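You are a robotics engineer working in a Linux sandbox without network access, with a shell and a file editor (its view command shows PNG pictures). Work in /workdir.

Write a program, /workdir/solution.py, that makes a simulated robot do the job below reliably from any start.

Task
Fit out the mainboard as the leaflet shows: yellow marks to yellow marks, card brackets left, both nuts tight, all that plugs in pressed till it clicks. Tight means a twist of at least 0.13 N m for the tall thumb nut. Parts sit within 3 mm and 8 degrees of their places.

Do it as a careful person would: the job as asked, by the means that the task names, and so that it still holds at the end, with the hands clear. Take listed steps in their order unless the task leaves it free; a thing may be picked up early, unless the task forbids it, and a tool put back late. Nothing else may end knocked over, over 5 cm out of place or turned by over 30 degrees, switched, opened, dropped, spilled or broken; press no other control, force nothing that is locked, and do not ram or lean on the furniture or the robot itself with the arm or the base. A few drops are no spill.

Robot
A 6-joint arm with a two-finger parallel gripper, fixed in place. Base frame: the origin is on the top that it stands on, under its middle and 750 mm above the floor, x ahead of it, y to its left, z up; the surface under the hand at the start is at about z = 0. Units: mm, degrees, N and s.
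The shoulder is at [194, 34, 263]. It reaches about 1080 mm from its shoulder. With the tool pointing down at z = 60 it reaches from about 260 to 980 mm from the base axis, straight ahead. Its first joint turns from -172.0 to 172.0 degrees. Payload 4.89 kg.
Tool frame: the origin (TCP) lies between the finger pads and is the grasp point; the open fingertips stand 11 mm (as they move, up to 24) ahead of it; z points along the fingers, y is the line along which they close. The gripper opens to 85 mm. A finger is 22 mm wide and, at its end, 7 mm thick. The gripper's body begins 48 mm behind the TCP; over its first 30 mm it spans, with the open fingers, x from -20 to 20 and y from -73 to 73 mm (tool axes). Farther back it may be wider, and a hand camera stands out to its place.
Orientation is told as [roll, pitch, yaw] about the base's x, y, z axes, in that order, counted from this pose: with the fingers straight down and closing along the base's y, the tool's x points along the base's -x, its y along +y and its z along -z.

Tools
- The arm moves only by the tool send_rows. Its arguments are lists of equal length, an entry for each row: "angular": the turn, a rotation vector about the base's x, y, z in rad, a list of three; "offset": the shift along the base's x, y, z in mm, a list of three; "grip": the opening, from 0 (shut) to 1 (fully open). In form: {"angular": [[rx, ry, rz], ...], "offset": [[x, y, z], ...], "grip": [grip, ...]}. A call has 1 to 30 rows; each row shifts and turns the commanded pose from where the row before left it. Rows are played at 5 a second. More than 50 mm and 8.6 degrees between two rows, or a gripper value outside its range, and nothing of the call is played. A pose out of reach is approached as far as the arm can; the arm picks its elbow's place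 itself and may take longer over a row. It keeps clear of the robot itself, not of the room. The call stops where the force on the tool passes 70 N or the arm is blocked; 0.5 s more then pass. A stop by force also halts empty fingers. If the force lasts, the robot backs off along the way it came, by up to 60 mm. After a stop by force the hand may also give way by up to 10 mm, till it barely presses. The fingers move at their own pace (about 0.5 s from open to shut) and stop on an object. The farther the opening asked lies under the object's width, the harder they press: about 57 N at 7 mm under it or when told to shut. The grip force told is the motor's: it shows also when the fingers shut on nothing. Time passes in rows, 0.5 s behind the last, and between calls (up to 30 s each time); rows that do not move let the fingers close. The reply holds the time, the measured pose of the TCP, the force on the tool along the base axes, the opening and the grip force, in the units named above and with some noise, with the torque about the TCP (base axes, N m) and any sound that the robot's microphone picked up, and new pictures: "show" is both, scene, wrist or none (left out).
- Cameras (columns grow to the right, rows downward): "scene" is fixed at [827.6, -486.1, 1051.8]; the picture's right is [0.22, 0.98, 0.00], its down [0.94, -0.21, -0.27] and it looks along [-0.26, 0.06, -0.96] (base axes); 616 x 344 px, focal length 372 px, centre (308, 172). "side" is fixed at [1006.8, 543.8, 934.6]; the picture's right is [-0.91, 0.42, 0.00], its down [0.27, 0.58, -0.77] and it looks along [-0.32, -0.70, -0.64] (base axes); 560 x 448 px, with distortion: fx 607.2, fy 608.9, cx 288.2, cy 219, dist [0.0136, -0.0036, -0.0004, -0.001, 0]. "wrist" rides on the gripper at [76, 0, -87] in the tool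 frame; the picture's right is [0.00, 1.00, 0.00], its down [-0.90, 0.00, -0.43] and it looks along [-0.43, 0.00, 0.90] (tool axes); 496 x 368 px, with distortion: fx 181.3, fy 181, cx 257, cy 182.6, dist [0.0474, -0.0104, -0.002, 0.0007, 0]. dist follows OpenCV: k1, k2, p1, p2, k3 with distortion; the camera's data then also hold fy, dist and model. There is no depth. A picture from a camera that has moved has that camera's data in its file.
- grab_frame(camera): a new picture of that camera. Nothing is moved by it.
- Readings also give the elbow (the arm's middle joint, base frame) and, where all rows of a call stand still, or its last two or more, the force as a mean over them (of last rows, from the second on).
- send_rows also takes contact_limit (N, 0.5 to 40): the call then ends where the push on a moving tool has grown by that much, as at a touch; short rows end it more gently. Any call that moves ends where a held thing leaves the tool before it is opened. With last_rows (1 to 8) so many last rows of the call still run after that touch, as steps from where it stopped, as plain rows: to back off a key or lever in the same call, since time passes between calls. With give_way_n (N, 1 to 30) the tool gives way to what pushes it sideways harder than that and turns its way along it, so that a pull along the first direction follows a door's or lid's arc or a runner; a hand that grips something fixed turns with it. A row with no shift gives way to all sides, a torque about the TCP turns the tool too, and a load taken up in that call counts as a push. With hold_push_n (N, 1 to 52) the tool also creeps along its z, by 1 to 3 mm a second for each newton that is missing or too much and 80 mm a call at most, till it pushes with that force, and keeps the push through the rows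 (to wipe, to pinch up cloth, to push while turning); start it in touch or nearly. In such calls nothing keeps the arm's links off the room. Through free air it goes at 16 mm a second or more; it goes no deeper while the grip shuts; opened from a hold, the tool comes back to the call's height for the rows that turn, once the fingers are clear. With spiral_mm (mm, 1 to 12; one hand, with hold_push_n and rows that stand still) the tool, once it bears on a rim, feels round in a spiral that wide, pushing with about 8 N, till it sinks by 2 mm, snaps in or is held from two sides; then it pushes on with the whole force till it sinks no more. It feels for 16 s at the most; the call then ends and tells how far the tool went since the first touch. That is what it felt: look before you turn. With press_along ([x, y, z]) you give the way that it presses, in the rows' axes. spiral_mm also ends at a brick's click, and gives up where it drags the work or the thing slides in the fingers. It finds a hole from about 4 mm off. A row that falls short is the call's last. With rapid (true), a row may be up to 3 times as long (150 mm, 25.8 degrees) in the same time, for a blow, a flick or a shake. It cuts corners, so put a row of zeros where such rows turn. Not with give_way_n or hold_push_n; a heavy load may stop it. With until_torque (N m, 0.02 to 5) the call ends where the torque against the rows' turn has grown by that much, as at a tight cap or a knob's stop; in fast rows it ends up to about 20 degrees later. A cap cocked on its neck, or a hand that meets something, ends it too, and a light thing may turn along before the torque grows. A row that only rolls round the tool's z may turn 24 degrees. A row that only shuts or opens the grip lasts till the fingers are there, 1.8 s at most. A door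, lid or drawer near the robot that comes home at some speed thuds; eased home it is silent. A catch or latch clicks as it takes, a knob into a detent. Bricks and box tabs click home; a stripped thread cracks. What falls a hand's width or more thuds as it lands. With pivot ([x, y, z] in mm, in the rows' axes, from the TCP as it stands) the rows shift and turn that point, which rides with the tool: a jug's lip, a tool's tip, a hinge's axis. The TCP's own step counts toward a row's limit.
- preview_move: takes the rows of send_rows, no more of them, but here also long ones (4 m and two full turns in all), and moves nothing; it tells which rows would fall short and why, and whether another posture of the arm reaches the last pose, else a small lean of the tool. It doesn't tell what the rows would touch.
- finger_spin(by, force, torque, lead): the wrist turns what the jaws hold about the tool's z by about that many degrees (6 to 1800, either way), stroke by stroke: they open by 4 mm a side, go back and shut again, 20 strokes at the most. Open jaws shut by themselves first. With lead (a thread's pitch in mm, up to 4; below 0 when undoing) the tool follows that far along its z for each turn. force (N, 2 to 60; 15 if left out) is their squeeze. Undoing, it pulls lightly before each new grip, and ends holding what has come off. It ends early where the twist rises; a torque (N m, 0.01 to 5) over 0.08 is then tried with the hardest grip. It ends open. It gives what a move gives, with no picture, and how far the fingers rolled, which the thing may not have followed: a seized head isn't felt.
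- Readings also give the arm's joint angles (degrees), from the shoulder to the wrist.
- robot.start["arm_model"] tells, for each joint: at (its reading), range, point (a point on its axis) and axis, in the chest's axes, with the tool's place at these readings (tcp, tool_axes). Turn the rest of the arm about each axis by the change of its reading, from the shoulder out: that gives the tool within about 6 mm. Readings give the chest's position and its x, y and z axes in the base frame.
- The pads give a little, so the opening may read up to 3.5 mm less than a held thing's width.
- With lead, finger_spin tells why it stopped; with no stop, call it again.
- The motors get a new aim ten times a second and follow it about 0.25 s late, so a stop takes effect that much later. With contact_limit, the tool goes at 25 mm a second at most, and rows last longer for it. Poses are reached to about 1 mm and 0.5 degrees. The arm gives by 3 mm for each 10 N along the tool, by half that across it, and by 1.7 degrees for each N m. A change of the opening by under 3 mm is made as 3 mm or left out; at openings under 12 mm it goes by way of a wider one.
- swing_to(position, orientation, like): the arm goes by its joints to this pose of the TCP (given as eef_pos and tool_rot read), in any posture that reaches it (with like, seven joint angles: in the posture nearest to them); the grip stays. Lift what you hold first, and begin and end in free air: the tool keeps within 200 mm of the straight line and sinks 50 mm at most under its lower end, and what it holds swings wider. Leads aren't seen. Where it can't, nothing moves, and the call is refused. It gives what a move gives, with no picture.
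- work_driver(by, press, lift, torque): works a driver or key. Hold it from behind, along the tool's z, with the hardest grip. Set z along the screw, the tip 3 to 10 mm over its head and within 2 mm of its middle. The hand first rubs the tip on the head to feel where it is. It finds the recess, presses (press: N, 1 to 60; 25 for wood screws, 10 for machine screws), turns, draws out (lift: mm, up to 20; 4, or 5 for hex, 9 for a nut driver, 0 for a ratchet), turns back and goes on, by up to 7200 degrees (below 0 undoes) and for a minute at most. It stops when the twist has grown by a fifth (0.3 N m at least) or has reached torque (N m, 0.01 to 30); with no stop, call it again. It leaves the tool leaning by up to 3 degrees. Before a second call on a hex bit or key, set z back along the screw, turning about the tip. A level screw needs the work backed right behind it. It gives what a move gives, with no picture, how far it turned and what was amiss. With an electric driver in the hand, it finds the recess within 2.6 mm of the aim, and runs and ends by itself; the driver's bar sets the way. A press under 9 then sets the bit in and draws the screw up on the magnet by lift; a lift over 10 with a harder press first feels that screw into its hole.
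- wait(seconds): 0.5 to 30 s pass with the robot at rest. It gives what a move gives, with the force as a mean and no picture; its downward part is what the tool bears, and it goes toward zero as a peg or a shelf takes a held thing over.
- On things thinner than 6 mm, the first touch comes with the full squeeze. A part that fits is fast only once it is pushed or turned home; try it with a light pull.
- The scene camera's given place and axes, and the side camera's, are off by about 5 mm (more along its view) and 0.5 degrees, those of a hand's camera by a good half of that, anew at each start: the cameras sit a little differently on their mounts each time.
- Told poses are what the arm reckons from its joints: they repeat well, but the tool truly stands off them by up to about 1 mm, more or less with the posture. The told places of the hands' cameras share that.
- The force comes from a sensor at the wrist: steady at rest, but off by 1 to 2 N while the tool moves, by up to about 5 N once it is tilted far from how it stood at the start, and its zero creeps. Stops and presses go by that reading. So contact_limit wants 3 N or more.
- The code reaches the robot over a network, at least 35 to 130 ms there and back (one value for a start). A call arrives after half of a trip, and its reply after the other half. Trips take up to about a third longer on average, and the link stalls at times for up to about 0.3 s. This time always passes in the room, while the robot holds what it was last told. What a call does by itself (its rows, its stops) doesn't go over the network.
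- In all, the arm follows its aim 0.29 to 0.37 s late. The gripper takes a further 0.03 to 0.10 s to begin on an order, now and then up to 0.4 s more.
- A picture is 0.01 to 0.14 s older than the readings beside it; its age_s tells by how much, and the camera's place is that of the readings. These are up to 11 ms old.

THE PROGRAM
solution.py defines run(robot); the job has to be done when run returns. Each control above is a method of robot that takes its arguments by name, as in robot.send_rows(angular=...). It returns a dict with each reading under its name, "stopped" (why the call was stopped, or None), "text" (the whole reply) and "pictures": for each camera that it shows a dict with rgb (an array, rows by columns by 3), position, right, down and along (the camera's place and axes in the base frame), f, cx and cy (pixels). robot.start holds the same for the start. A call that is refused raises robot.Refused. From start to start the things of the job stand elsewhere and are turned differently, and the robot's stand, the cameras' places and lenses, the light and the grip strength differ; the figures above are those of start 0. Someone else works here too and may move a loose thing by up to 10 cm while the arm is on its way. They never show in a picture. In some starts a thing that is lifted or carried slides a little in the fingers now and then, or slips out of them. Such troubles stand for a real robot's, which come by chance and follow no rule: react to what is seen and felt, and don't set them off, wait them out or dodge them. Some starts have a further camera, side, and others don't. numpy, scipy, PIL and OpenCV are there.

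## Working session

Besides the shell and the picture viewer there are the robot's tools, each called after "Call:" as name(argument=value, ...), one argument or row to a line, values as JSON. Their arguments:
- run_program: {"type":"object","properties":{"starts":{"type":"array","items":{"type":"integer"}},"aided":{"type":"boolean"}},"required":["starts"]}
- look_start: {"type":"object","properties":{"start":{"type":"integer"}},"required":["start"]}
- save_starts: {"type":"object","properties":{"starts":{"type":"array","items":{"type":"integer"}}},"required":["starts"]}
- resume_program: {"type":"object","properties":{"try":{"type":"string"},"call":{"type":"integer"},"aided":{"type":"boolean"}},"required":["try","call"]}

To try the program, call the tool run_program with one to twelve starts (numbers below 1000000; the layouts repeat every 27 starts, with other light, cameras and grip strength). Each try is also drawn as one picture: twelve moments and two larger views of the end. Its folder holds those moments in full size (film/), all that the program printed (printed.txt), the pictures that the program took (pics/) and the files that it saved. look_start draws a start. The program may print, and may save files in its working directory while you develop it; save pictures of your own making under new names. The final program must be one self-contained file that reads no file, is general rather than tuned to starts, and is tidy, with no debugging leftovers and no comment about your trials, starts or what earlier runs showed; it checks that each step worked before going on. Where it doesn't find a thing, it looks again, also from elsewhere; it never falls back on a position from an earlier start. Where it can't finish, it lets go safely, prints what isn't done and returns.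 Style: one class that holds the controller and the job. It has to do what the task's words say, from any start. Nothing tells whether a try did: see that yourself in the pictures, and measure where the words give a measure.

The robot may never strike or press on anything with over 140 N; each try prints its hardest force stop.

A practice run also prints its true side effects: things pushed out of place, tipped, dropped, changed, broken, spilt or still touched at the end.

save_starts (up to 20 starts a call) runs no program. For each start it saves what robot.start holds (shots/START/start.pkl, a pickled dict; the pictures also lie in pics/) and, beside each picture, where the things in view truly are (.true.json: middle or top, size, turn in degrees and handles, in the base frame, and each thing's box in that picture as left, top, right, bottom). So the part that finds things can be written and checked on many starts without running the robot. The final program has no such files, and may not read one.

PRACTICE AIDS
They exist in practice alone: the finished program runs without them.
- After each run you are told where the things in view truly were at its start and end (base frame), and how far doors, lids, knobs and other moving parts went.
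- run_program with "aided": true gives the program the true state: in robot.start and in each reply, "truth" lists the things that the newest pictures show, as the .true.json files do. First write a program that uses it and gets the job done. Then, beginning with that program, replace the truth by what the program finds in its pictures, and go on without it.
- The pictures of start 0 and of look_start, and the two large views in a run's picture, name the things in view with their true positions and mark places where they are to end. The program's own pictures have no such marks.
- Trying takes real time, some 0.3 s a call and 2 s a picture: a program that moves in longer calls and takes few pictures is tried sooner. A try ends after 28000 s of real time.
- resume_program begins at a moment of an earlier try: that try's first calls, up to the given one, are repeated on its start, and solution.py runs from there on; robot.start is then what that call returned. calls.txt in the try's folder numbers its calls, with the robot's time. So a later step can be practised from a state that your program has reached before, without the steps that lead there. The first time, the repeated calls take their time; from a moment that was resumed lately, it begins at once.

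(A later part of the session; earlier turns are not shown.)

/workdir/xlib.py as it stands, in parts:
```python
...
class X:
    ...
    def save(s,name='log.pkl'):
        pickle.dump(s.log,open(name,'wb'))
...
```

View /workdir/v/out1.png

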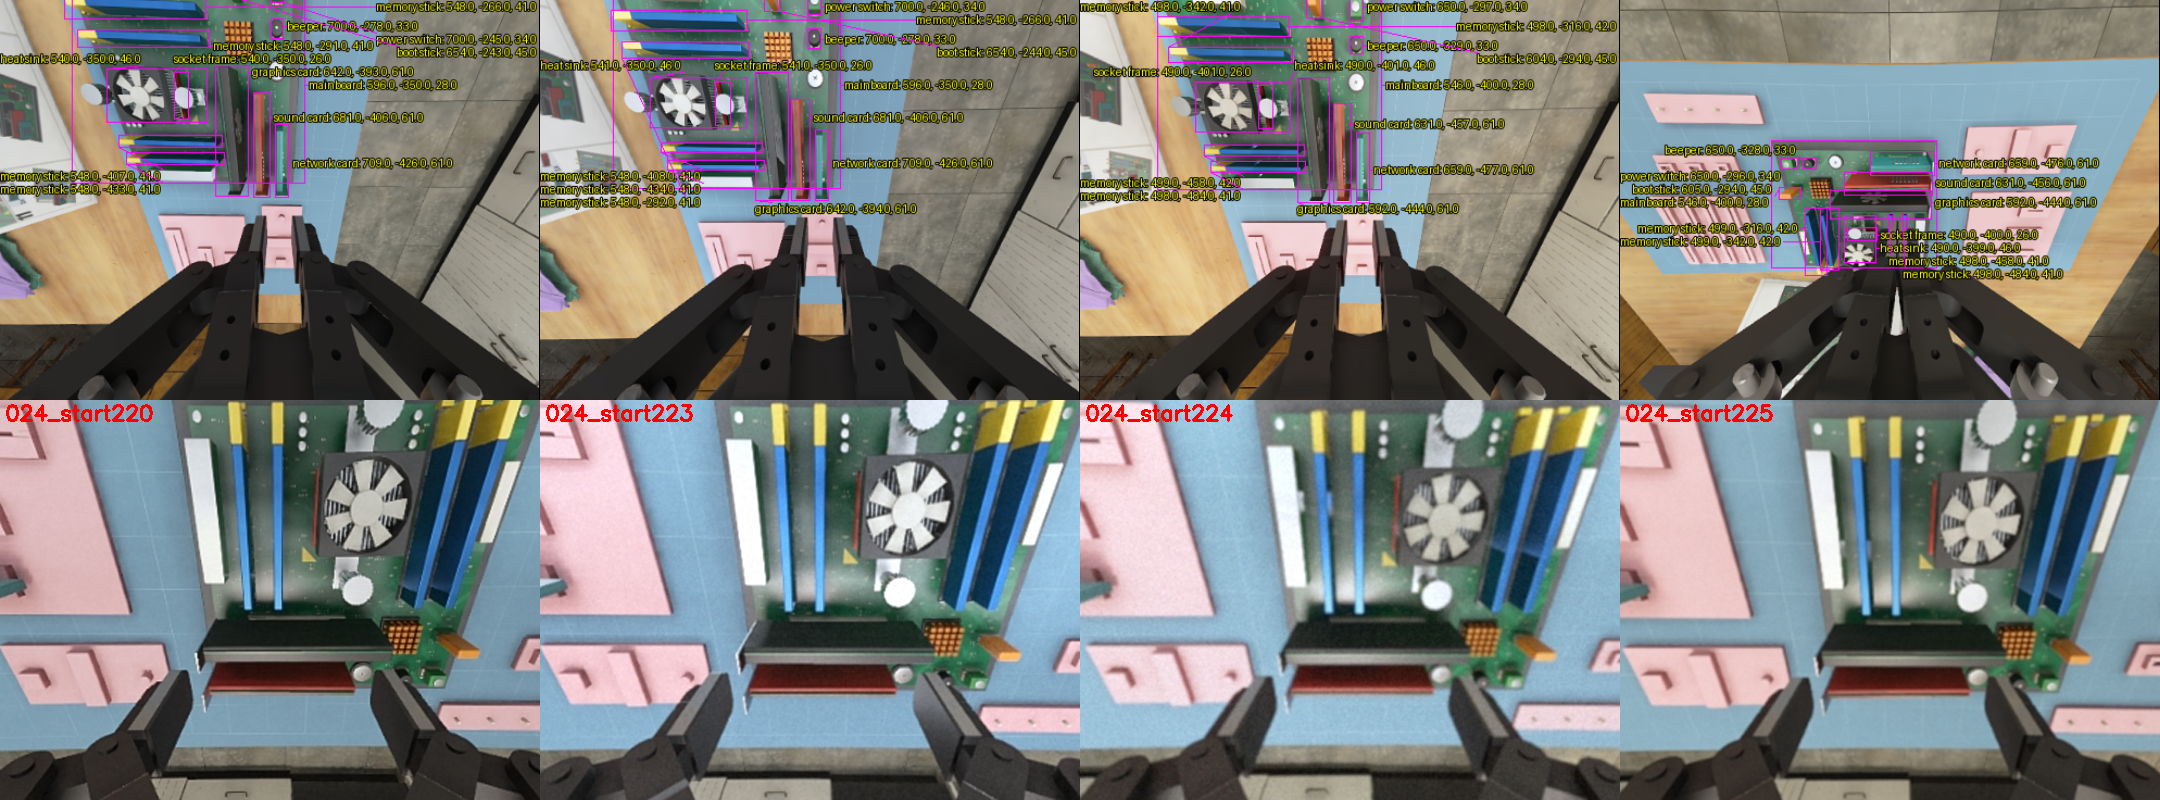

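View /workdir/v/out2.png

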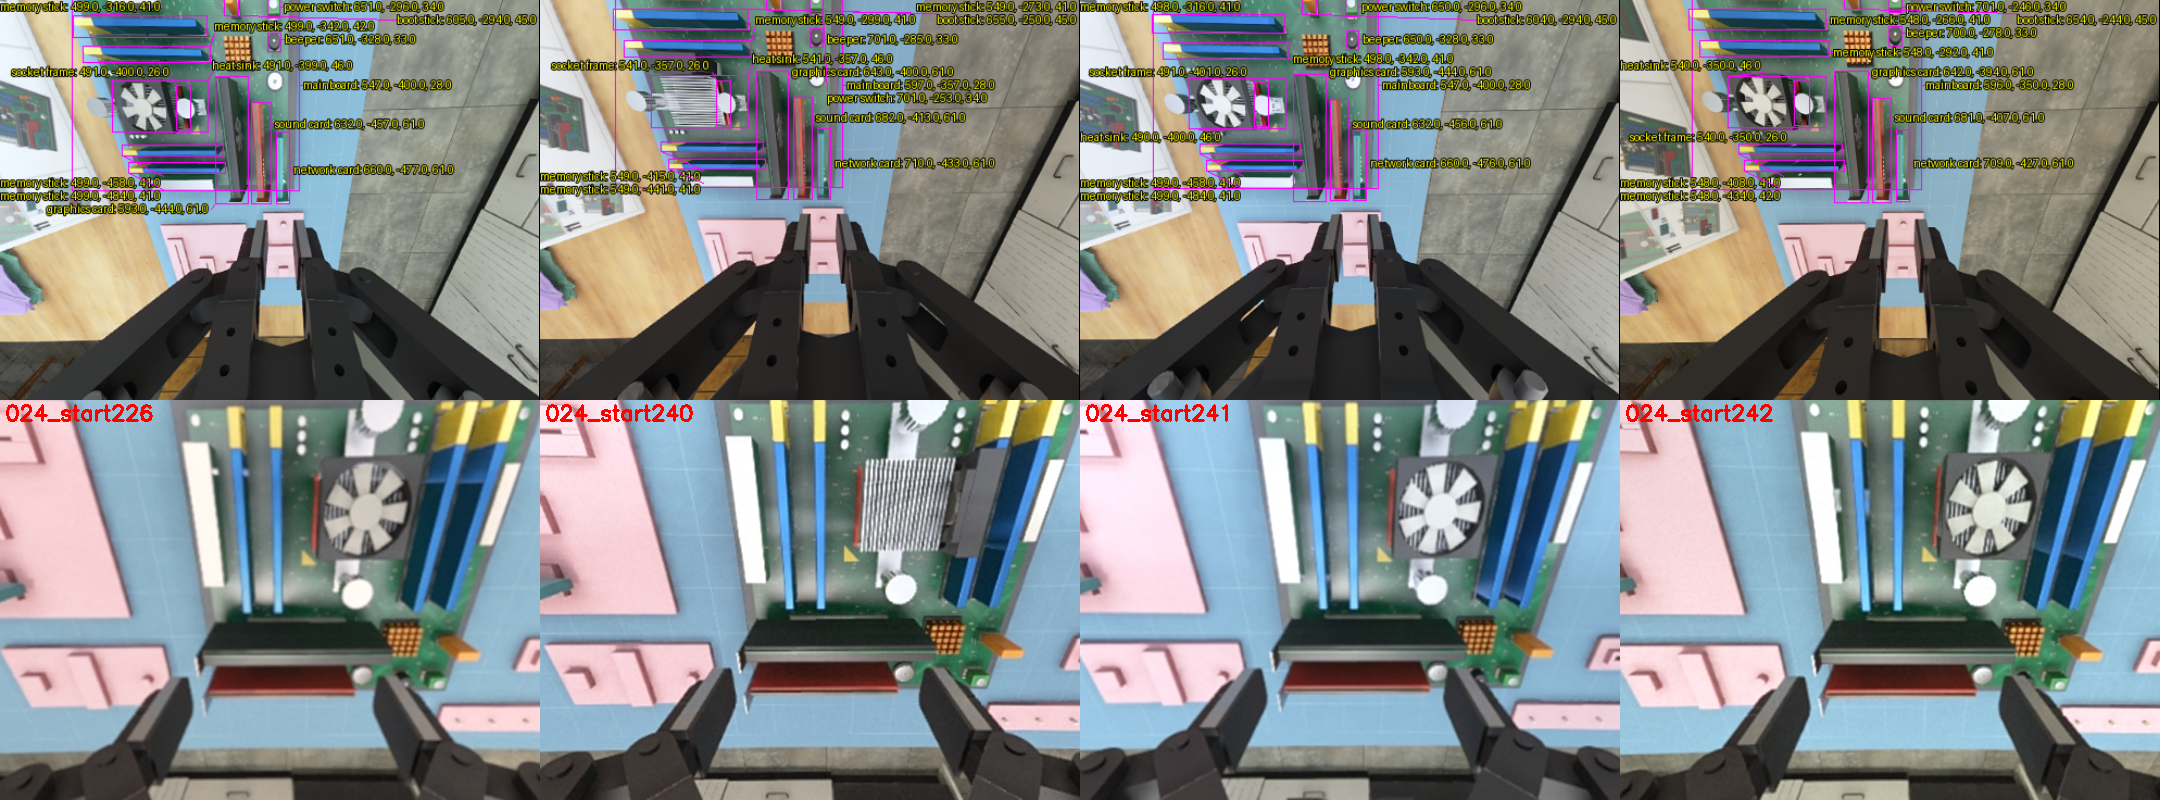

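```bash
cd /workdir; ls runs/024_start240/pics | grep png | tr '\n' ' '; echo; sed -n 225,345p runs/024_start240/calls.txt | tr '\n' ';'; ls runs/024_start240/film; cat runs/024_start240/pics/$(ls runs/024_start240/pics | grep wrist.json | tail -1)
```

```text
000_scene.png 000_side.png 000_wrist.png 002_wrist.png 008_wrist.png 010_wrist.png 011_wrist.png 013_wrist.png 014_wrist.png 016_wrist.png 017_wrist.png 018_wrist.png 020_wrist.png 021_wrist.png 022_wrist.png 024_wrist.png 025_wrist.png 026_wrist.png 028_wrist.png 029_wrist.png 031_wrist.png 032_wrist.png 034_wrist.png 035_wrist.png 037_wrist.png 038_wrist.png 039_wrist.png 041_wrist.png 042_wrist.png 043_wrist.png 045_wrist.png 046_wrist.png 047_wrist.png 049_wrist.png 050_wrist.png 051_wrist.png 053_wrist.png 054_wrist.png 055_wrist.png 056_wrist.png 057_wrist.png 059_wrist.png 060_wrist.png 061_wrist.png 066_wrist.png 076_wrist.png 077_wrist.png 078_wrist.png 079_wrist.png 084_wrist.png 090_wrist.png 091_wrist.png 092_wrist.png 093_wrist.png 098_wrist.png 107_wrist.png 108_wrist.png 110_wrist.png 111_wrist.png 115_wrist.png 122_wrist.png 123_wrist.png 124_wrist.png 125_wrist.png 130_wrist.png 136_wrist.png 137_wrist.png 138_wrist.png 139_wrist.png 143_wrist.png 157_wrist.png 158_wrist.png 159_wrist.png 160_wrist.png 161_wrist.png 162_wrist.png 164_wrist.png 166_wrist.png 167_wrist.png 168_wrist.png 169_wrist.png 170_wrist.png 171_wrist.png 172_wrist.png 173_wrist.png 174_wrist.png 180_wrist.png 185_wrist.png 186_wrist.png 187_wrist.png 188_wrist.png 193_wrist.png 196_wrist.png 197_wrist.png 198_wrist.png 199_wrist.png 200_wrist.png 201_wrist.png 203_wrist.png 204_wrist.png 205_wrist.png 210_wrist.png 216_wrist.png 217_wrist.png 218_wrist.png 219_wrist.png 223_wrist.png 235_wrist.png 236_wrist.png 237_wrist.png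 242_wrist.png 249_wrist.png 250_wrist.png 251_wrist.png 255_wrist.png 273_wrist.png 274_wrist.png 275_wrist.png 279_wrist.png 297_wrist.png 298_wrist.png 299_wrist.png 303_wrist.png 329_wrist.png 330_wrist.png 331_wrist.png 332_wrist.png 333_wrist.png 336_wrist.png 340_wrist.png 360_wrist.png 361_wrist.png 362_wrist.png 366_wrist.png 382_wrist.png 383_wrist.png 384_wrist.png 389_wrist.png 402_wrist.png 403_wrist.png 404_wrist.png 408_wrist.png 418_wrist.png 419_wrist.png 420_wrist.png 424_wrist.png 434_wrist.png 435_wrist.png 436_wrist.png 440_wrist.png 446_wrist.png 447_wrist.png 448_wrist.png 449_wrist.png 454_wrist.png 459_wrist.png 460_wrist.png 461_wrist.png 462_wrist.png 466_wrist.png 474_wrist.png 476_wrist.png 477_wrist.png 481_wrist.png 486_wrist.png 487_wrist.png 488_wrist.png 489_wrist.png 493_wrist.png 501_wrist.png 502_wrist.png 504_wrist.png 508_wrist.png 527_wrist.png 528_wrist.png 529_wrist.png 533_wrist.png 545_wrist.png 546_wrist.png 547_wrist.png 551_wrist.png 
225 911.6 s send_rows;226 912.5 s send_rows;227 914.0 s send_rows;228 915.0 s send_rows;229 916.9 s send_rows;230 917.9 s send_rows;231 919.7 s send_rows;232 921.3 s send_rows;233 923.1 s send_rows;234 924.7 s send_rows;235 932.1 s send_rows;236 935.1 s send_rows;237 936.5 s send_rows;238 937.9 s send_rows;239 943.0 s send_rows;240 944.7 s send_rows;241 945.8 s send_rows;242 947.0 s send_rows;243 948.1 s send_rows;244 949.6 s send_rows;245 955.2 s send_rows;246 957.1 s send_rows;247 958.1 s send_rows;248 959.4 s send_rows;249 960.4 s send_rows;250 961.8 s send_rows;251 962.8 s send_rows;252 964.7 s send_rows;253 965.7 s send_rows;254 967.5 s send_rows;255 969.1 s send_rows;256 970.9 s send_rows;257 972.5 s send_rows;258 979.0 s send_rows;259 982.0 s send_rows;260 983.4 s send_rows;261 984.8 s send_rows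;262 988.5 s send_rows;263 990.2 s send_rows;264 991.3 s send_rows;265 992.5 s send_rows;266 993.6 s send_rows;267 994.7 s send_rows;268 1003.5 s send_rows;269 1005.5 s send_rows;270 1006.4 s send_rows;271 1008.4 s send_rows;272 1009.4 s send_rows;273 1011.1 s send_rows;274 1012.7 s send_rows;275 1015.9 s send_rows;276 1019.3 s send_rows;277 1021.4 s send_rows;278 1022.4 s send_rows;279 1023.9 s send_rows;280 1026.1 s send_rows;281 1027.0 s send_rows;282 1028.2 s send_rows;283 1030.4 s send_rows;284 1031.9 s send_rows;285 1032.9 s send_rows;286 1033.9 s send_rows;287 1035.5 s send_rows;288 1037.0 s send_rows;289 1038.7 s send_rows;290 1041.8 s send_rows;291 1043.5 s send_rows;292 1074.5 s send_rows;293 1093.7 s send_rows;294 1096.7 s send_rows;295 1098.1 s send_rows;296 1099.5 s send_rows;297 1101.5 s send_rows;298 1103.5 s send_rows;299 1105.3 s send_rows;300 1112.8 s send_rows;301 1114.8 s send_rows;302 1115.8 s send_rows;303 1117.1 s send_rows;304 1118.1 s send_rows;305 1119.5 s send_rows;306 1120.5 s send_rows;307 1122.5 s send_rows;308 1123.4 s send_rows;309 1125.6 s send_rows;310 1127.2 s send_rows;311 1131.3 s send_rows;312 1133.8 s send_rows;313 1135.9 s send_rows;314 1136.9 s send_rows;315 1137.8 s send_rows;316 1141.1 s send_rows;317 1142.7 s send_rows;318 1149.1 s send_rows;319 1152.2 s send_rows;320 1153.5 s send_rows;321 1154.9 s send_rows;322 1158.8 s send_rows;323 1160.4 s send_rows;324 1161.6 s send_rows;325 1162.7 s send_rows;326 1164.2 s send_rows;327 1170.2 s send_rows;328 1172.1 s send_rows;329 1173.1 s send_rows;330 1174.5 s send_rows;331 1175.5 s send_rows;332 1176.6 s send_rows;333 1177.6 s send_rows;334 1179.5 s send_rows;335 1180.5 s send_rows;336 1182.3 s send_rows;337 1183.9 s send_rows;338 1185.5 s send_rows;339 1187.1 s send_rows;340 1208.2 s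 send_rows;341 1211.3 s send_rows;342 1213.3 s send_rows;343 1214.7 s send_rows;344 1218.7 s send_rows;345 1220.0 s send_rows;00_0s.png
01_25s.png
02_65s.png
03_139s.png
04_212s.png
05_278s.png
06_476s.png
07_589s.png
08_900s.png
09_1131s.png
10_1488s.png
11_1634s.png
{"position": [706.3, -351.6, 193.0], "right": [1.0, 0.0054, 0.0005], "down": [0.0046, -0.9044, 0.4266], "along": [0.0028, -0.4266, -0.9044], "f": 181.3, "cx": 257.0, "cy": 182.6, "fy": 181.0, "dist": [0.0474, -0.0104, -0.002, 0.0007, 0], "model": "radial", "age_s": 0.096}
```

```bash
cd /workdir && cat src/f_seeing.py
```

```text
    # ------------------------------------------------------------ looking

    def look_from(self, tool):
        """A picture from the hand camera, with the tool at rest at a pose."""
        view = make_view(self.travel(tool, show="wrist")["pictures"]["wrist"], self.gain)
        view.told, view.tool = view.pose, self.tool
        view.pose = view.told @ self.mount
        view.blockers = [Record(model=hand(round(self.width)), pose=self.tool)]
        return view

    def look_at(self, point, height, slant=0.0, yaw=None, sideways=0.0):
        """Looks at a point from a height above it, slanting that far off the vertical."""
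        yaw = heading(-self.tool[:3, 0]) if yaw is None else yaw
        slants = {tilt: np.clip(slant, tilt - 8, tilt + 34) for tilt in (0, 12, -12, 24, -24, 36)}
        choices = [(abs(swing) / 60 + abs(tilt) / 10 + rise / 25 + abs(slants[tilt] - slant) / 4,
                    swing, tilt, rise)
                   for swing in range(-180, 180, 30) for tilt in slants for rise in (0, 25, 50, 100)]
        for _, swing, tilt, rise in sorted(choices):
            tool, aside = aimed(yaw + swing, tilt), np.tan(np.radians(slants[tilt]))
            eye = point + (height + rise) * carry(turn("z", yaw + swing), (-aside, sideways, 1))
            tool[:3, 3] = eye - carry(tool, CAMERA_SPOT)
            if self.room_for(tool, self.opening) > 14:
                return self.look_from(tool)
        raise Setback("no place to look from")

    def others(self, part=None):
        """Everything but the part that may stand in the way of a look."""
        return [thing for thing in self.fixtures + self.parts
                if thing is not part and thing.pose is not None and thing.model is not LEAFLET_SPACE]

    def furnish(self, mat):
        self.mat = mat
        self.fixtures = ([Record(model=LEAFLET_SPACE, pose=mat @ LEAFLET_FOOT), self.board]
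                         + [Record(model=model, pose=mat) for model in [MAT] + HOLDERS])

    def set_board(self, pose):
        self.board.pose = pose
        for part in self.parts:
            if part.seat is not None:
                part.pose = pose @ part.seat

    def find_mat(self):
        """Finds the mat roughly with the fixed camera, or else by looking all round."""
        self.glide(self.lifted(self.tool, 380))
        view = make_view(self.robot.start["pictures"]["scene"])
        for bearing in (0, -45, 45, 90, None):
            found = match(view, BENCH, UP * MAT_THICKNESS, 950, 12)
            if found.score > 0.55:
                return self.furnish(found.pose)
            if bearing is not None:
                view = self.look_from(turn("z", bearing) @ shift(560, 0, 480) @ aimed(180, -25))
        raise Setback("the mat was not found")

    def find_board(self):
        """Finds the holders and the board from high up, and takes the mat's blue as a colour gauge."""
        for x, y in ((0, -40), (150, -120), (-150, 0)):
            view = self.look_at(carry(self.mat, (x, y, 0)), 450, 10, heading(-self.mat[:3, 1]))
            colours = sample(view.image, project(view, carry(self.mat, lattice(1, 0.04) * MAT.half + MAT.middle)))
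            ranked = colours[np.argsort((colours[:, 0] - colours[:, 2]) / (colours.sum(1) + 30))]
            gain = COLOURS["mat"] / np.median(ranked[:len(ranked) // 3], 0)
            self.gain, view.image = self.gain * gain, np.float32(view.image * gain)
            turns = [turn("z", yaw) for yaw in (0, -1.5, 1.5)]
            doubt = [4, 4, 0.01, 0.01, 0.01, 1]
            slabs = search([view], SLABS, [self.mat @ t for t in turns], lattice(40, 3), doubt)
            rough = match(view, BOARD, carry(slabs.pose, UP * CARD_LEVEL), 160, 4).pose
            turns += [turn("z", yaw) @ t for yaw in (90, 180, 270) for t in turns]
            board = search([view], BOARD, [rough @ t for t in turns], lattice(14, 2), doubt)
            if min(slabs.merit, board.merit) > 0.3:
                self.set_board(board.pose)
                return self.furnish(slabs.pose)
        raise Setback("the board was not found")

    def feel_level(self):
        """Touches a bare spot of the board to learn how high everything lies."""
        spot = carry(self.board.pose, (0, -80, fingertip(0)))
        self.opening = 0.0
        self.travel(shift(*spot + 14 * UP) @ aimed(heading(-self.tool[:3, 0])))
        if not self.lower(22, 4):
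            raise Setback("the board was not felt")
        error = shift(z=self.tool[2, 3] - spot[2])
        self.glide(shift(z=40) @ self.aim)
        self.board.pose = error @ self.board.pose
        self.furnish(error @ self.mat)

    def survey(self, aside=0.0):
        """Pictures of the whole mat, from a height that clears all that may be on it."""
        self.opening = FULL_OPENING
        return [self.look_at(carry(self.mat, (x + aside, y + aside, 0)), 250, 0, heading(-self.mat[:3, 1]))
                for number, x in enumerate((470, 290, 110, -120, -330))
                for y in (125, -65, -255)[::1 if number % 2 else -1]]

    def picture_board(self):
        """Keeps two pictures of the board as it is, to tell later what has fallen on it."""
        self.opening, middle = FULL_OPENING, self.board.pose[:3, 3]
        self.board_pictures = [
            self.look_at(middle + x * self.mat[:3, 0], 240, 14, heading(-self.mat[:3, 1])) for x in (55, -55)]

    def board_changes(self):
        return [mark_changes(self.look_from(before.tool), before, self.board.pose[2, 3])
                for before in self.board_pictures]

    def get_bearings(self):
        self.find_mat()
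        self.find_board()
        self.feel_level()
        self.opening = FULL_OPENING
        middle = self.board.pose[:3, 3]
        around = [self.look_at(middle, 165, 12, heading(self.mat[:3, 0]) - yaw)
                  for yaw in (0, 90, 180, 270)]
        views = self.survey()
        found = calibrate(around + nearest(views, middle, 4), self.board.pose)
        if found.score < 0.4:
            raise Setback("the hand camera could not be calibrated")
        self.mount, self.board.pose = found.mount, found.pose
        for view in around + views:
            view.pose = view.told @ self.mount
        self.furnish(fit_edges(views, SLABS, self.mat, [4, 4, 0.01, 0.01, 0.01, 1], (5, 3, 2)).pose)
        self.parts = [Record(kind=kind, model=kind.model, pose=self.mat @ home if kind.homes else None,
                             seat=None, last_seen=None, pressed=False, shoves=0, searches=0, duds=[], fumbles=[])
                      for kind in LEAFLET_ORDER for home in kind.homes or kind.seats]
        self.take_stock(views, [part for part in self.parts if part.pose is None])

    def take_stock(self, views, wanted):
        """Checks that the loose parts lie where expected; looks for those that don't, and the wanted."""
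        loose = wanted + [part for part in self.parts if part.seat is None and part.pose is not None]
        for part in loose:
            if part.pose is not None and (near := nearest(views, centre(part), 3)):
                fit = search(near, part.model, [part.pose], lattice(6, 1.5), [2, 2, 0.5, 0.5, 0.5, 3],
                             self.others(part))
                part.last_seen = part.pose
                part.pose = keep_roll(part, fit.pose) if fit.merit > SURE else None
        for kind in sorted(LEAFLET_ORDER, key=lambda kind: -kind.model.radius):
            if lost := [part for part in loose if part.kind is kind and part.pose is None]:
                self.look_for(lost, views)

    def find_again(self, part):
        """Looks for a part that has gone astray: on the board, where it was last seen, and all over."""
        self.opening = FULL_OPENING
        self.look_for([part], self.board_changes())
        if part.pose is None and part.last_seen is not None:
            ground = carry(part.last_seen, part.model.middle) * (1, 1, 0) + UP * self.mat[2, 3]
            views = [self.look_at(ground, 215, slant, sideways=sideways)
                     for slant, sideways in ((-8, 0.3), (22, 0.3), (22, -0.3), (-8, -0.3))]
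            self.look_for([part], views)
        if part.pose is None:
            self.take_stock(self.survey(SURVEY_OFFSETS[part.searches]), [part])
        if part.pose is None:
            part.searches += 1
            raise Setback("it was not found")

    def look_for(self, lost, views):
        """Searches the views for parts of one kind, and looks closely at what seems to be one.

        First come the kind's own places, then the spots that show something unknown. Parts that
        lean askew are looked for last. A doubtful find is taken only if there is no better one.
        """
        kind, others = lost[0].kind, self.others()
        model, reach = kind.model, min(4 + 0.4 * kind.model.radius, 24)
        if "new" not in views[0].cache:
            spots = odd_spots(views, self.mat, others, model.radius)
        elif not (spots := new_spots(views, self.board.pose, model.radius)):
            return
        spots = sorted((spot for spot in spots if nearest(views, spot[1], 1)),
                       key=lambda spot: 3 * self.doubt(lost[0], spot[1]) - spot[0])

        def trials(askew):
            for spot in [] if askew else self.vacant(self.places(kind)):
                yield spot[:3, 3], [spot @ spin for spin in spins(kind)[:kind.ways or 1]], lattice(5, 1)
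            for _, spot in spots[:3 if askew else 14]:
                shifts = lattice(reach, 2 + askew * model.radius / 30,
                                 self.levels(spot, reach + model.radius / 2))
                yield spot, [resting_on(model, pose, spot) for pose in lying_poses(kind, askew)], shifts

        doubtful = []
        for askew in (False, True):
            fits = []
            for spot, poses, shifts in trials(askew):
                near = nearest(views, spot + UP * model.half[2], 3)
                if near and sum(fit.merit > SURE + 0.15 for fit in fits) < len(lost):
                    fit = search(near, model, poses, shifts, LOOSE, others, 6, askew)
                    fit.merit -= self.doubt(lost[0], spot) + 0.1 * (not self.rests(kind, fit.pose))
                    fits.append(fit)
            for fit in sorted(fits, key=lambda fit: -fit.merit)[:len(lost) + 1]:
                if lost and fit.merit > SURE - 0.2 and (merit := self.inspect(lost[-1], fit.pose)):
                    merit -= self.doubt(lost[-1], centre(lost[-1]))
                    if merit > SURE + 0.03:
                        lost.pop()
                    else:
                        doubtful.append(Record(merit=merit, pose=lost[-1].pose))
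                        lost[-1].pose = None
        for fit in sorted(doubtful, key=lambda fit: -fit.merit):
            if lost and fit.merit > SURE - 0.08 and self.rests(kind, fit.pose):
                lost.pop().pose = fit.pose

    def doubt(self, part, point):
        """What speaks against a lost part being at a point: the way there, and vain tries."""
        way = 0 if part.last_seen is None else length((point - part.last_seen[:3, 3])[:2])
        vain = sum(length((point - dud)[:2]) < 12 for dud in part.duds)
        return min(max(way - 60, 0) / 1000, 0.08) + 0.06 * vain

    def places(self, kind):
        """Where parts of a kind are kept or belong."""
        return [self.mat @ home for home in kind.homes] + [self.board.pose @ seat for seat in kind.seats]

    def vacant(self, places):
        """Those of the places where no part is."""
        taken = [part.pose[:3, 3] for part in self.parts if part.pose is not None]
        return [spot for spot in places if all(length(spot[:3, 3] - other) > 2.5 for other in taken)]

    def levels(self, spot, reach):
        """The heights over a spot at which there is something for a part to lie on."""
        heights = np.arange(-8, 80, 1.0)
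        columns = spot + lattice(reach, reach / 8)[:, None] + heights[:, None] * UP
        solid = self.gaps(columns.reshape(-1, 3), reach=1).reshape(-1, len(heights)) < 0.5
        tops = np.where(solid, heights, heights[0]).max(1)
        found = []
        while len(tops) and len(found) < 4:
            values, counts = np.unique(tops, return_counts=True)
            found.append(values[counts.argmax()])
            tops = tops[np.abs(tops - found[-1]) > 3.5]
        return found

    def rests(self, kind, pose, skip=None):
        """Whether a part would neither hover nor stick in anything."""
        if any(self.overlaps(kind.model, pose, part) for part in self.parts if part is not skip):
            return False
        if lean(pose) < 12 and any(length(pose[:2, 3] - spot[:2, 3]) < 4 for spot in self.places(kind)):
            return True
        points = carry(pose, kind.model.skin)
        return self.gaps(points + 3.5 * UP, skip).min() > -1.8 and self.gaps(points, skip).min() < 3.5

    def overlaps(self, model, pose, part):
        return (part.pose is not None and part is not self.held
                and length(centre(part) - carry(pose, model.middle)) < model.radius + part.model.radius
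                and parting(model, part.model, inverse(pose) @ part.pose) < -3.6)

    def levelled(self, part, pose):
        """A flat part's pose, laid level on the ground if it lies nearly so and the ground is even."""
        middle = carry(pose, part.model.middle)
        swing = Rotation.align_vectors([UP * np.sign(pose[2, 2])], [pose[:3, 2]])[0].as_rotvec(degrees=True)
        rise = part.model.half[2] + 2 - self.gaps(middle[None] + 2 * UP, part)[0]
        level = nudged(pose, np.r_[0, 0, rise, swing], middle)
        even = self.gaps(carry(level, part.model.skin) + UP, part).min() > 0
        return level if even and length(swing) < 15 and abs(rise) < 3 else pose

    def examine(self, part, pose, known):
        """The best fit of a part near a pose, in close pictures from three sides."""
        part.pose, kind, model = pose, part.kind, part.model
        middle = centre(part)
        self.opening = FULL_OPENING
        views = [self.look_at(middle, 135 + model.radius / 2, slant, sideways=sideways)
                 for slant, sideways in ((0, 0.45), (28, 0), (0, -0.45))]
        if np.abs(carry(inverse(self.board.pose), middle)[:2]).max() < BOARD.half[0]:
            views += self.board_changes()
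        others = self.others(part)
        poses = [pose] if known else [pose @ spin for spin in lookalikes(kind)]
        fit = search(views, model, poses, lattice(4, 1, (-2, 0, 2)), LOOSE, others, len(poses))
        if known and kind.play:
            fit.pose = keep_roll(part, fit.pose, True)
        foot, step = middle * (1, 1, 0) + UP * carry(pose, model.corners)[:, 2].min(), 2 + model.radius / 40
        for askew in (False, True):
            if fit.merit < SURE + 0.12 or not known and not askew and lean(fit.pose) > 135:
                poses = [shift(*middle) @ lying if askew else resting_on(model, lying, foot)
                         for lying in lying_poses(kind, askew)]
                shifts = lattice(3 * step, step, step * np.arange(-2, 3)) if askew else lattice(
                    10, 1.5, (-3, 0, 3))
                other = search(views, model, poses, shifts, LOOSE, others, 6, askew)
                if other.rank > fit.rank + 0.03:
                    fit, known = other, False
        return Record(**vars(fit), views=views, known=known, moved=length(carry(fit.pose, model.middle) - middle))

    def inspect(self, part, pose, known=False):
        """Looks closely at where a part seems to lie, and tells how sure it is there (0: it isn't).

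        known: it was put there, so that its turn about its own axis is no question.
        """
        kind, fit = part.kind, self.examine(part, pose, known)
        if fit.moved > 12 and fit.merit > SURE - 0.1:
            fit = self.examine(part, fit.pose, False)
        pose = (plus_side_up(fit.views, fit.pose) if kind is CELL
                else skirts_found(fit.views, fit.pose) if kind is FAN else upright(kind, fit.pose))
        twin = any(self.overlaps(kind.model, pose, other) for other in self.parts
                   if other.kind is kind and other is not part)
        if twin or fit.merit < (SURE - 0.03 if self.rests(kind, pose, part) else SURE + 0.2):
            part.pose = None
            return 0.0
        part.pose = self.levelled(part, pose) if kind.proud else pose
        if kind.play and not fit.known and lean(part.pose) < 15:
            self.look_under(part, fit.views)
        return fit.merit

    def look_under(self, part, views):
        """Finds from low down how the plug under a standing round part is turned."""
        first = heading(-self.tool[:3, 0])
        low = [self.look_at(part.pose[:3, 3], 58, 66, first + yaw) for yaw in (-60, 0, 60)]
        poses = [part.pose @ turn("z", roll) for roll in range(0, 180, 12)]
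        part.pose = search(views + low, part.model, poses, lattice(0, 1), [1, 1, 1, 2, 2, 8],
                           self.others(part), len(poses)).pose

    def board_in(self, view):
        """Where the board lies as one picture shows it, which cancels that picture's own error."""
        parts = [part for part in self.parts if part.pose is not None]
        doubt = [1.5, 1.5, 0.3, 0.1, 0.1, 0.4]
        fit = fit_edges([view], BOARD, self.board.pose, doubt, (4, 2, 1.5), parts)
        if fit.score < 0.5:
            wider = search([view], BOARD, [self.board.pose], lattice(26, 1.5), doubt, parts)
            fit = wider if wider.score > fit.score + 0.1 else fit
        if fit.score < 0.4:
            self.find_board()
            raise Setback("the board has been moved")
        self.set_board(place(*fit.pose[:2, 3], self.board.pose[2, 3], heading(fit.pose[:3, 0])))
        return fit.pose

    def look_in_hand(self, tool, slack):
        """Measures, from a pose, how the held part sits in the fingers, and returns the view."""
        part, view = self.held, self.look_from(tool)
        part.pose = self.tool @ part.in_hand
        fit = fit_in_hand(view, part.model, part.pose, carry(self.tool, part.pivot), slack,
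                          self.others(part))
        part.pose = keep_roll(part, fit.pose, bool(part.kind.play))
        part.in_hand = inverse(self.tool) @ part.pose
        return view

    def sits(self, part, seat):
        """Looks whether a part is in the seat that it was put in."""
        self.opening = FULL_OPENING
        view = self.look_at(centre(part), 130 + part.model.radius / 2, 15)
        goal = self.board_in(view) @ seat
        fit = search([view], part.model, [goal], lattice(3, 0.75), [1.5, 1.5, 0.5, 2, 2, 3],
                     self.others(part))
        if fit.score > 0.45 and is_at(part.kind, fit.pose, goal, 1.2, 3):
            return True
        return self.inspect(part, goal, known=True) > 0 and is_at(part.kind, part.pose, goal, 2, 5)
```

```bash
cd /workdir && cat > pv.py <<'E'
"pv.py run n n n... -> v/a.png: wrist pictures by number"
import sys,cv2,numpy as np
from PIL import Image
r=sys.argv[1]; ims=[]
for n in sys.argv[2:]:
    a=np.array(Image.open(f'runs/{r}/pics/{int(n):03d}_wrist.png').convert('RGB')); a=cv2.resize(a,None,fx=1.25,fy=1.25,interpolation=cv2.INTER_CUBIC)
    cv2.putText(a,n,(5,25),0,.8,(255,0,0),2); ims.append(a)
while len(ims)%3: ims.append(ims[0]*0)
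Image.fromarray(np.vstack([np.hstack(ims[i:i+3]) for i in range(0,len(ims),3)])).save('v/a.png')
E
python pv.py 024_start240 242 249 275 297 303 329 331 333 340
```

```text
(no output)
```

View /workdir/v/a.png

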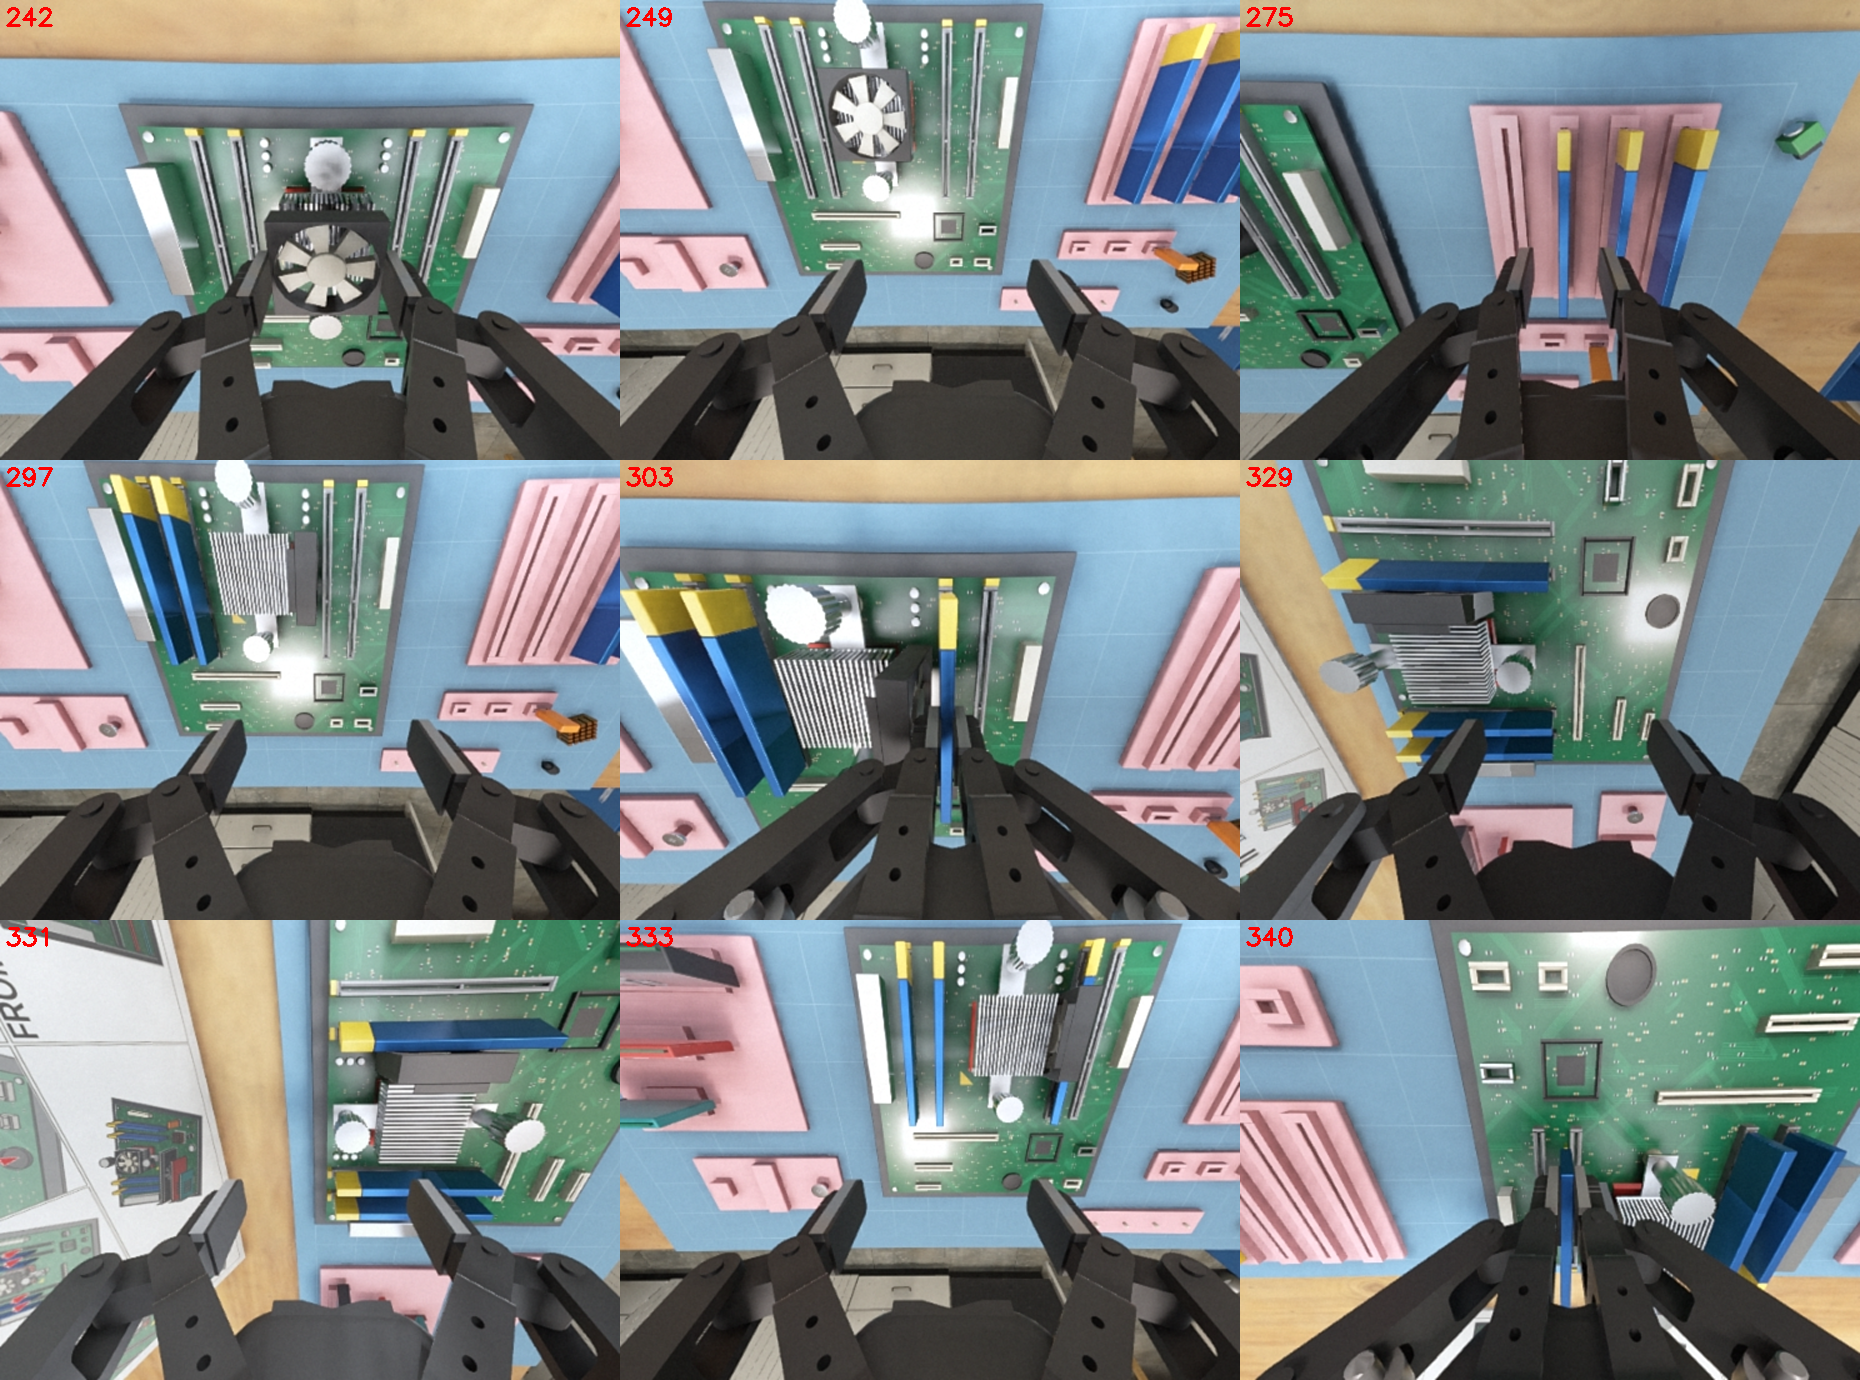

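```bash
cd /workdir && python pv.py 024_start240 235 249 250 255 273 274 279 297 298; sed -n 205,226p runs/024_start240/calls.txt | tr '\n' ';'; grep -n "^FAN" -A16 src/b_models.py; grep -n "^SINK" -A14 src/b_models.py; grep -n "^STICK\|^MEMORY" -A14 src/b_models.py
```

```text
205 862.3 s send_rows;206 863.9 s send_rows;207 870.5 s send_rows;208 871.8 s send_rows;209 873.4 s send_rows;210 875.0 s send_rows;211 876.6 s send_rows;212 884.7 s send_rows;213 887.7 s send_rows;214 889.1 s send_rows;215 890.5 s send_rows;216 895.1 s send_rows;217 896.6 s send_rows;218 897.7 s send_rows;219 898.9 s send_rows;220 900.1 s send_rows;221 901.7 s send_rows;222 907.1 s send_rows;223 909.1 s send_rows;224 910.3 s send_rows;225 911.6 s send_rows;226 912.5 s send_rows;130:FAN = kind(
131-    "fan",
132-    shape([box(60, 60, 5.8, 20, tint="dark"), rod(21, 5.75, 20.05, tint="white", edges="none")]
133-          + [box(2, 44, 0, 5.8, 29.2 * side) for side in PAIR],
134-          [outline(True, (0, 0), (27.8,), z) for z in (5.7, 20.1)]),
135-    ways=2, pinches=[("x", 60, 0, 0, 13), ("y", 60, 0, 0, 13)], reach=7,
136-    seats=[(0, SOCKET_Y, 33.3)], mouth=5.8, inside=3.8, homes=[(50, -185, 0, 0)], stiff=True)
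137-STICK = kind(
138-    "memory stick",
139-    shape([box(1.4, 52.2, 0, 7, y=-40.4, tint="yellow"), box(1.4, 76.2, 0, 7, y=28.4, tint="yellow"),
140-           box(6.8, 113, 7, 35.5, y=-10, tint="blue"), box(6.8, 20, 7, 35.5, y=56.5, tint="yellow")]),
141-    ways=1, pinches=[("x", 6.8, 0, y, 22) for y in (0, 30, -30, 52, -52)]
142-    + [("z", 35.5, 0, y, 17.75) for y in (10, 30, -35, 50, -50)], reach=20,
143-    seats=[(x, 48, 1) for x in STICK_XS], mouth=6, inside=3.5,
144-    homes=[(243 + 38 * k, 45, 8, 0) for k in range(4)], bladed=True, stiff=True, gap=-0.1)
145-CELL = kind(
146-    "coin cell", shape([rod(20, 0, 3.2, tint="metal")]),
118:SINK = kind(
119-    "heat sink",
120-    shape([box(56, 56, 9.6, 32, tint="metal"), box(20, 124, 6, 8.8, tint="metal"),
121-           box(34, 34, 0, 6, edges="none")],
122-          [outline(True, (0, 52 * side), (3.5,), 8.9) for side in PAIR]),
123-    ways=2, pinches=[("x", 56, 0, 0, 21), ("y", 56, 0, 0, 28), ("y", 34, 0, 0, -6.5)], reach=15,
124-    seats=[(0, SOCKET_Y, 7.1)], mouth=13.5, inside=1.5, homes=[(-90, -185, 0, 90)], clicks=False)
125-NUT = kind(
126-    "thumb nut", shape([rod(13, 0, 25.4, tint="metal"), rod(21.8, 25.4, 41, tint="metal")]),
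127-    ways=0, pinches=[(None, 21.8, 0, 0, 33)], reach=26,
128-    seats=[(0, y, 16) for y in STUD_YS], mouth=10.5, inside=8,
129-    homes=[(x, -180, 8, 0) for x in (240, 280)], clicks=False)
130-FAN = kind(
131-    "fan",
132-    shape([box(60, 60, 5.8, 20, tint="dark"), rod(21, 5.75, 20.05, tint="white", edges="none")]
19:STICK_XS = (-58.0, -84.0, 58.0, 84.0)
20-BOARD = shape(
21-    [box(269.5, 269.5, -CARD_LEVEL, -7.7, edges="top"),
22-     box(243.8, 243.8, -1.6, 0, tint="green", edges="top"),
23-     box(43.5, 43.5, 0, 2.2, y=SOCKET_Y),
24-     box(34.2, 34.2, 2.2, 2.9, y=SOCKET_Y, tint="yellow", edges="top"),
25-     box(36.2, 36.2, 0, 4, 62, -58, bore=(32.6, 32.6)),
26-     rod(24.8, 0, 4.3, 32, -104, bore=20.9),
27-     rod(21, 0, 2, 32, -104, edges="none"),
28-     box(18.2, 10.9, 0, 10.5, 106, -58),
29-     box(14.3, 11.3, 0, 6.4, 72, -104),
30-     box(19.3, 11.3, 0, 6.4, 104, -104),
31-     box(17.4, 99.4, 0, 21.3, -112.8, 50, tint="white"),
32-     box(9.8, 54.8, 0, 13, 111.9, 57.4, tint="white")]
33-    + [box(size - 0.1, 7.8, 0, 7.2, size / 2 - 88.1, y, tint="white")
--
137:STICK = kind(
138-    "memory stick",
139-    shape([box(1.4, 52.2, 0, 7, y=-40.4, tint="yellow"), box(1.4, 76.2, 0, 7, y=28.4, tint="yellow"),
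140-           box(6.8, 113, 7, 35.5, y=-10, tint="blue"), box(6.8, 20, 7, 35.5, y=56.5, tint="yellow")]),
141-    ways=1, pinches=[("x", 6.8, 0, y, 22) for y in (0, 30, -30, 52, -52)]
142-    + [("z", 35.5, 0, y, 17.75) for y in (10, 30, -35, 50, -50)], reach=20,
143-    seats=[(x, 48, 1) for x in STICK_XS], mouth=6, inside=3.5,
144-    homes=[(243 + 38 * k, 45, 8, 0) for k in range(4)], bladed=True, stiff=True, gap=-0.1)
145-CELL = kind(
146-    "coin cell", shape([rod(20, 0, 3.2, tint="metal")]),
147-    ways=0, pinches=[(None, 20, 0, 0, 1.6)], reach=-1.2,
148-    seats=[(32, -104, 2)], mouth=3.5, inside=5.5, homes=[(-208, -115, 18, 0)], proud=4.2, gap=-0.1)
149-COOLER = kind(
150-    "chipset cooler",
151-    shape([box(30, 30, 0, 16, tint="copper")],
```

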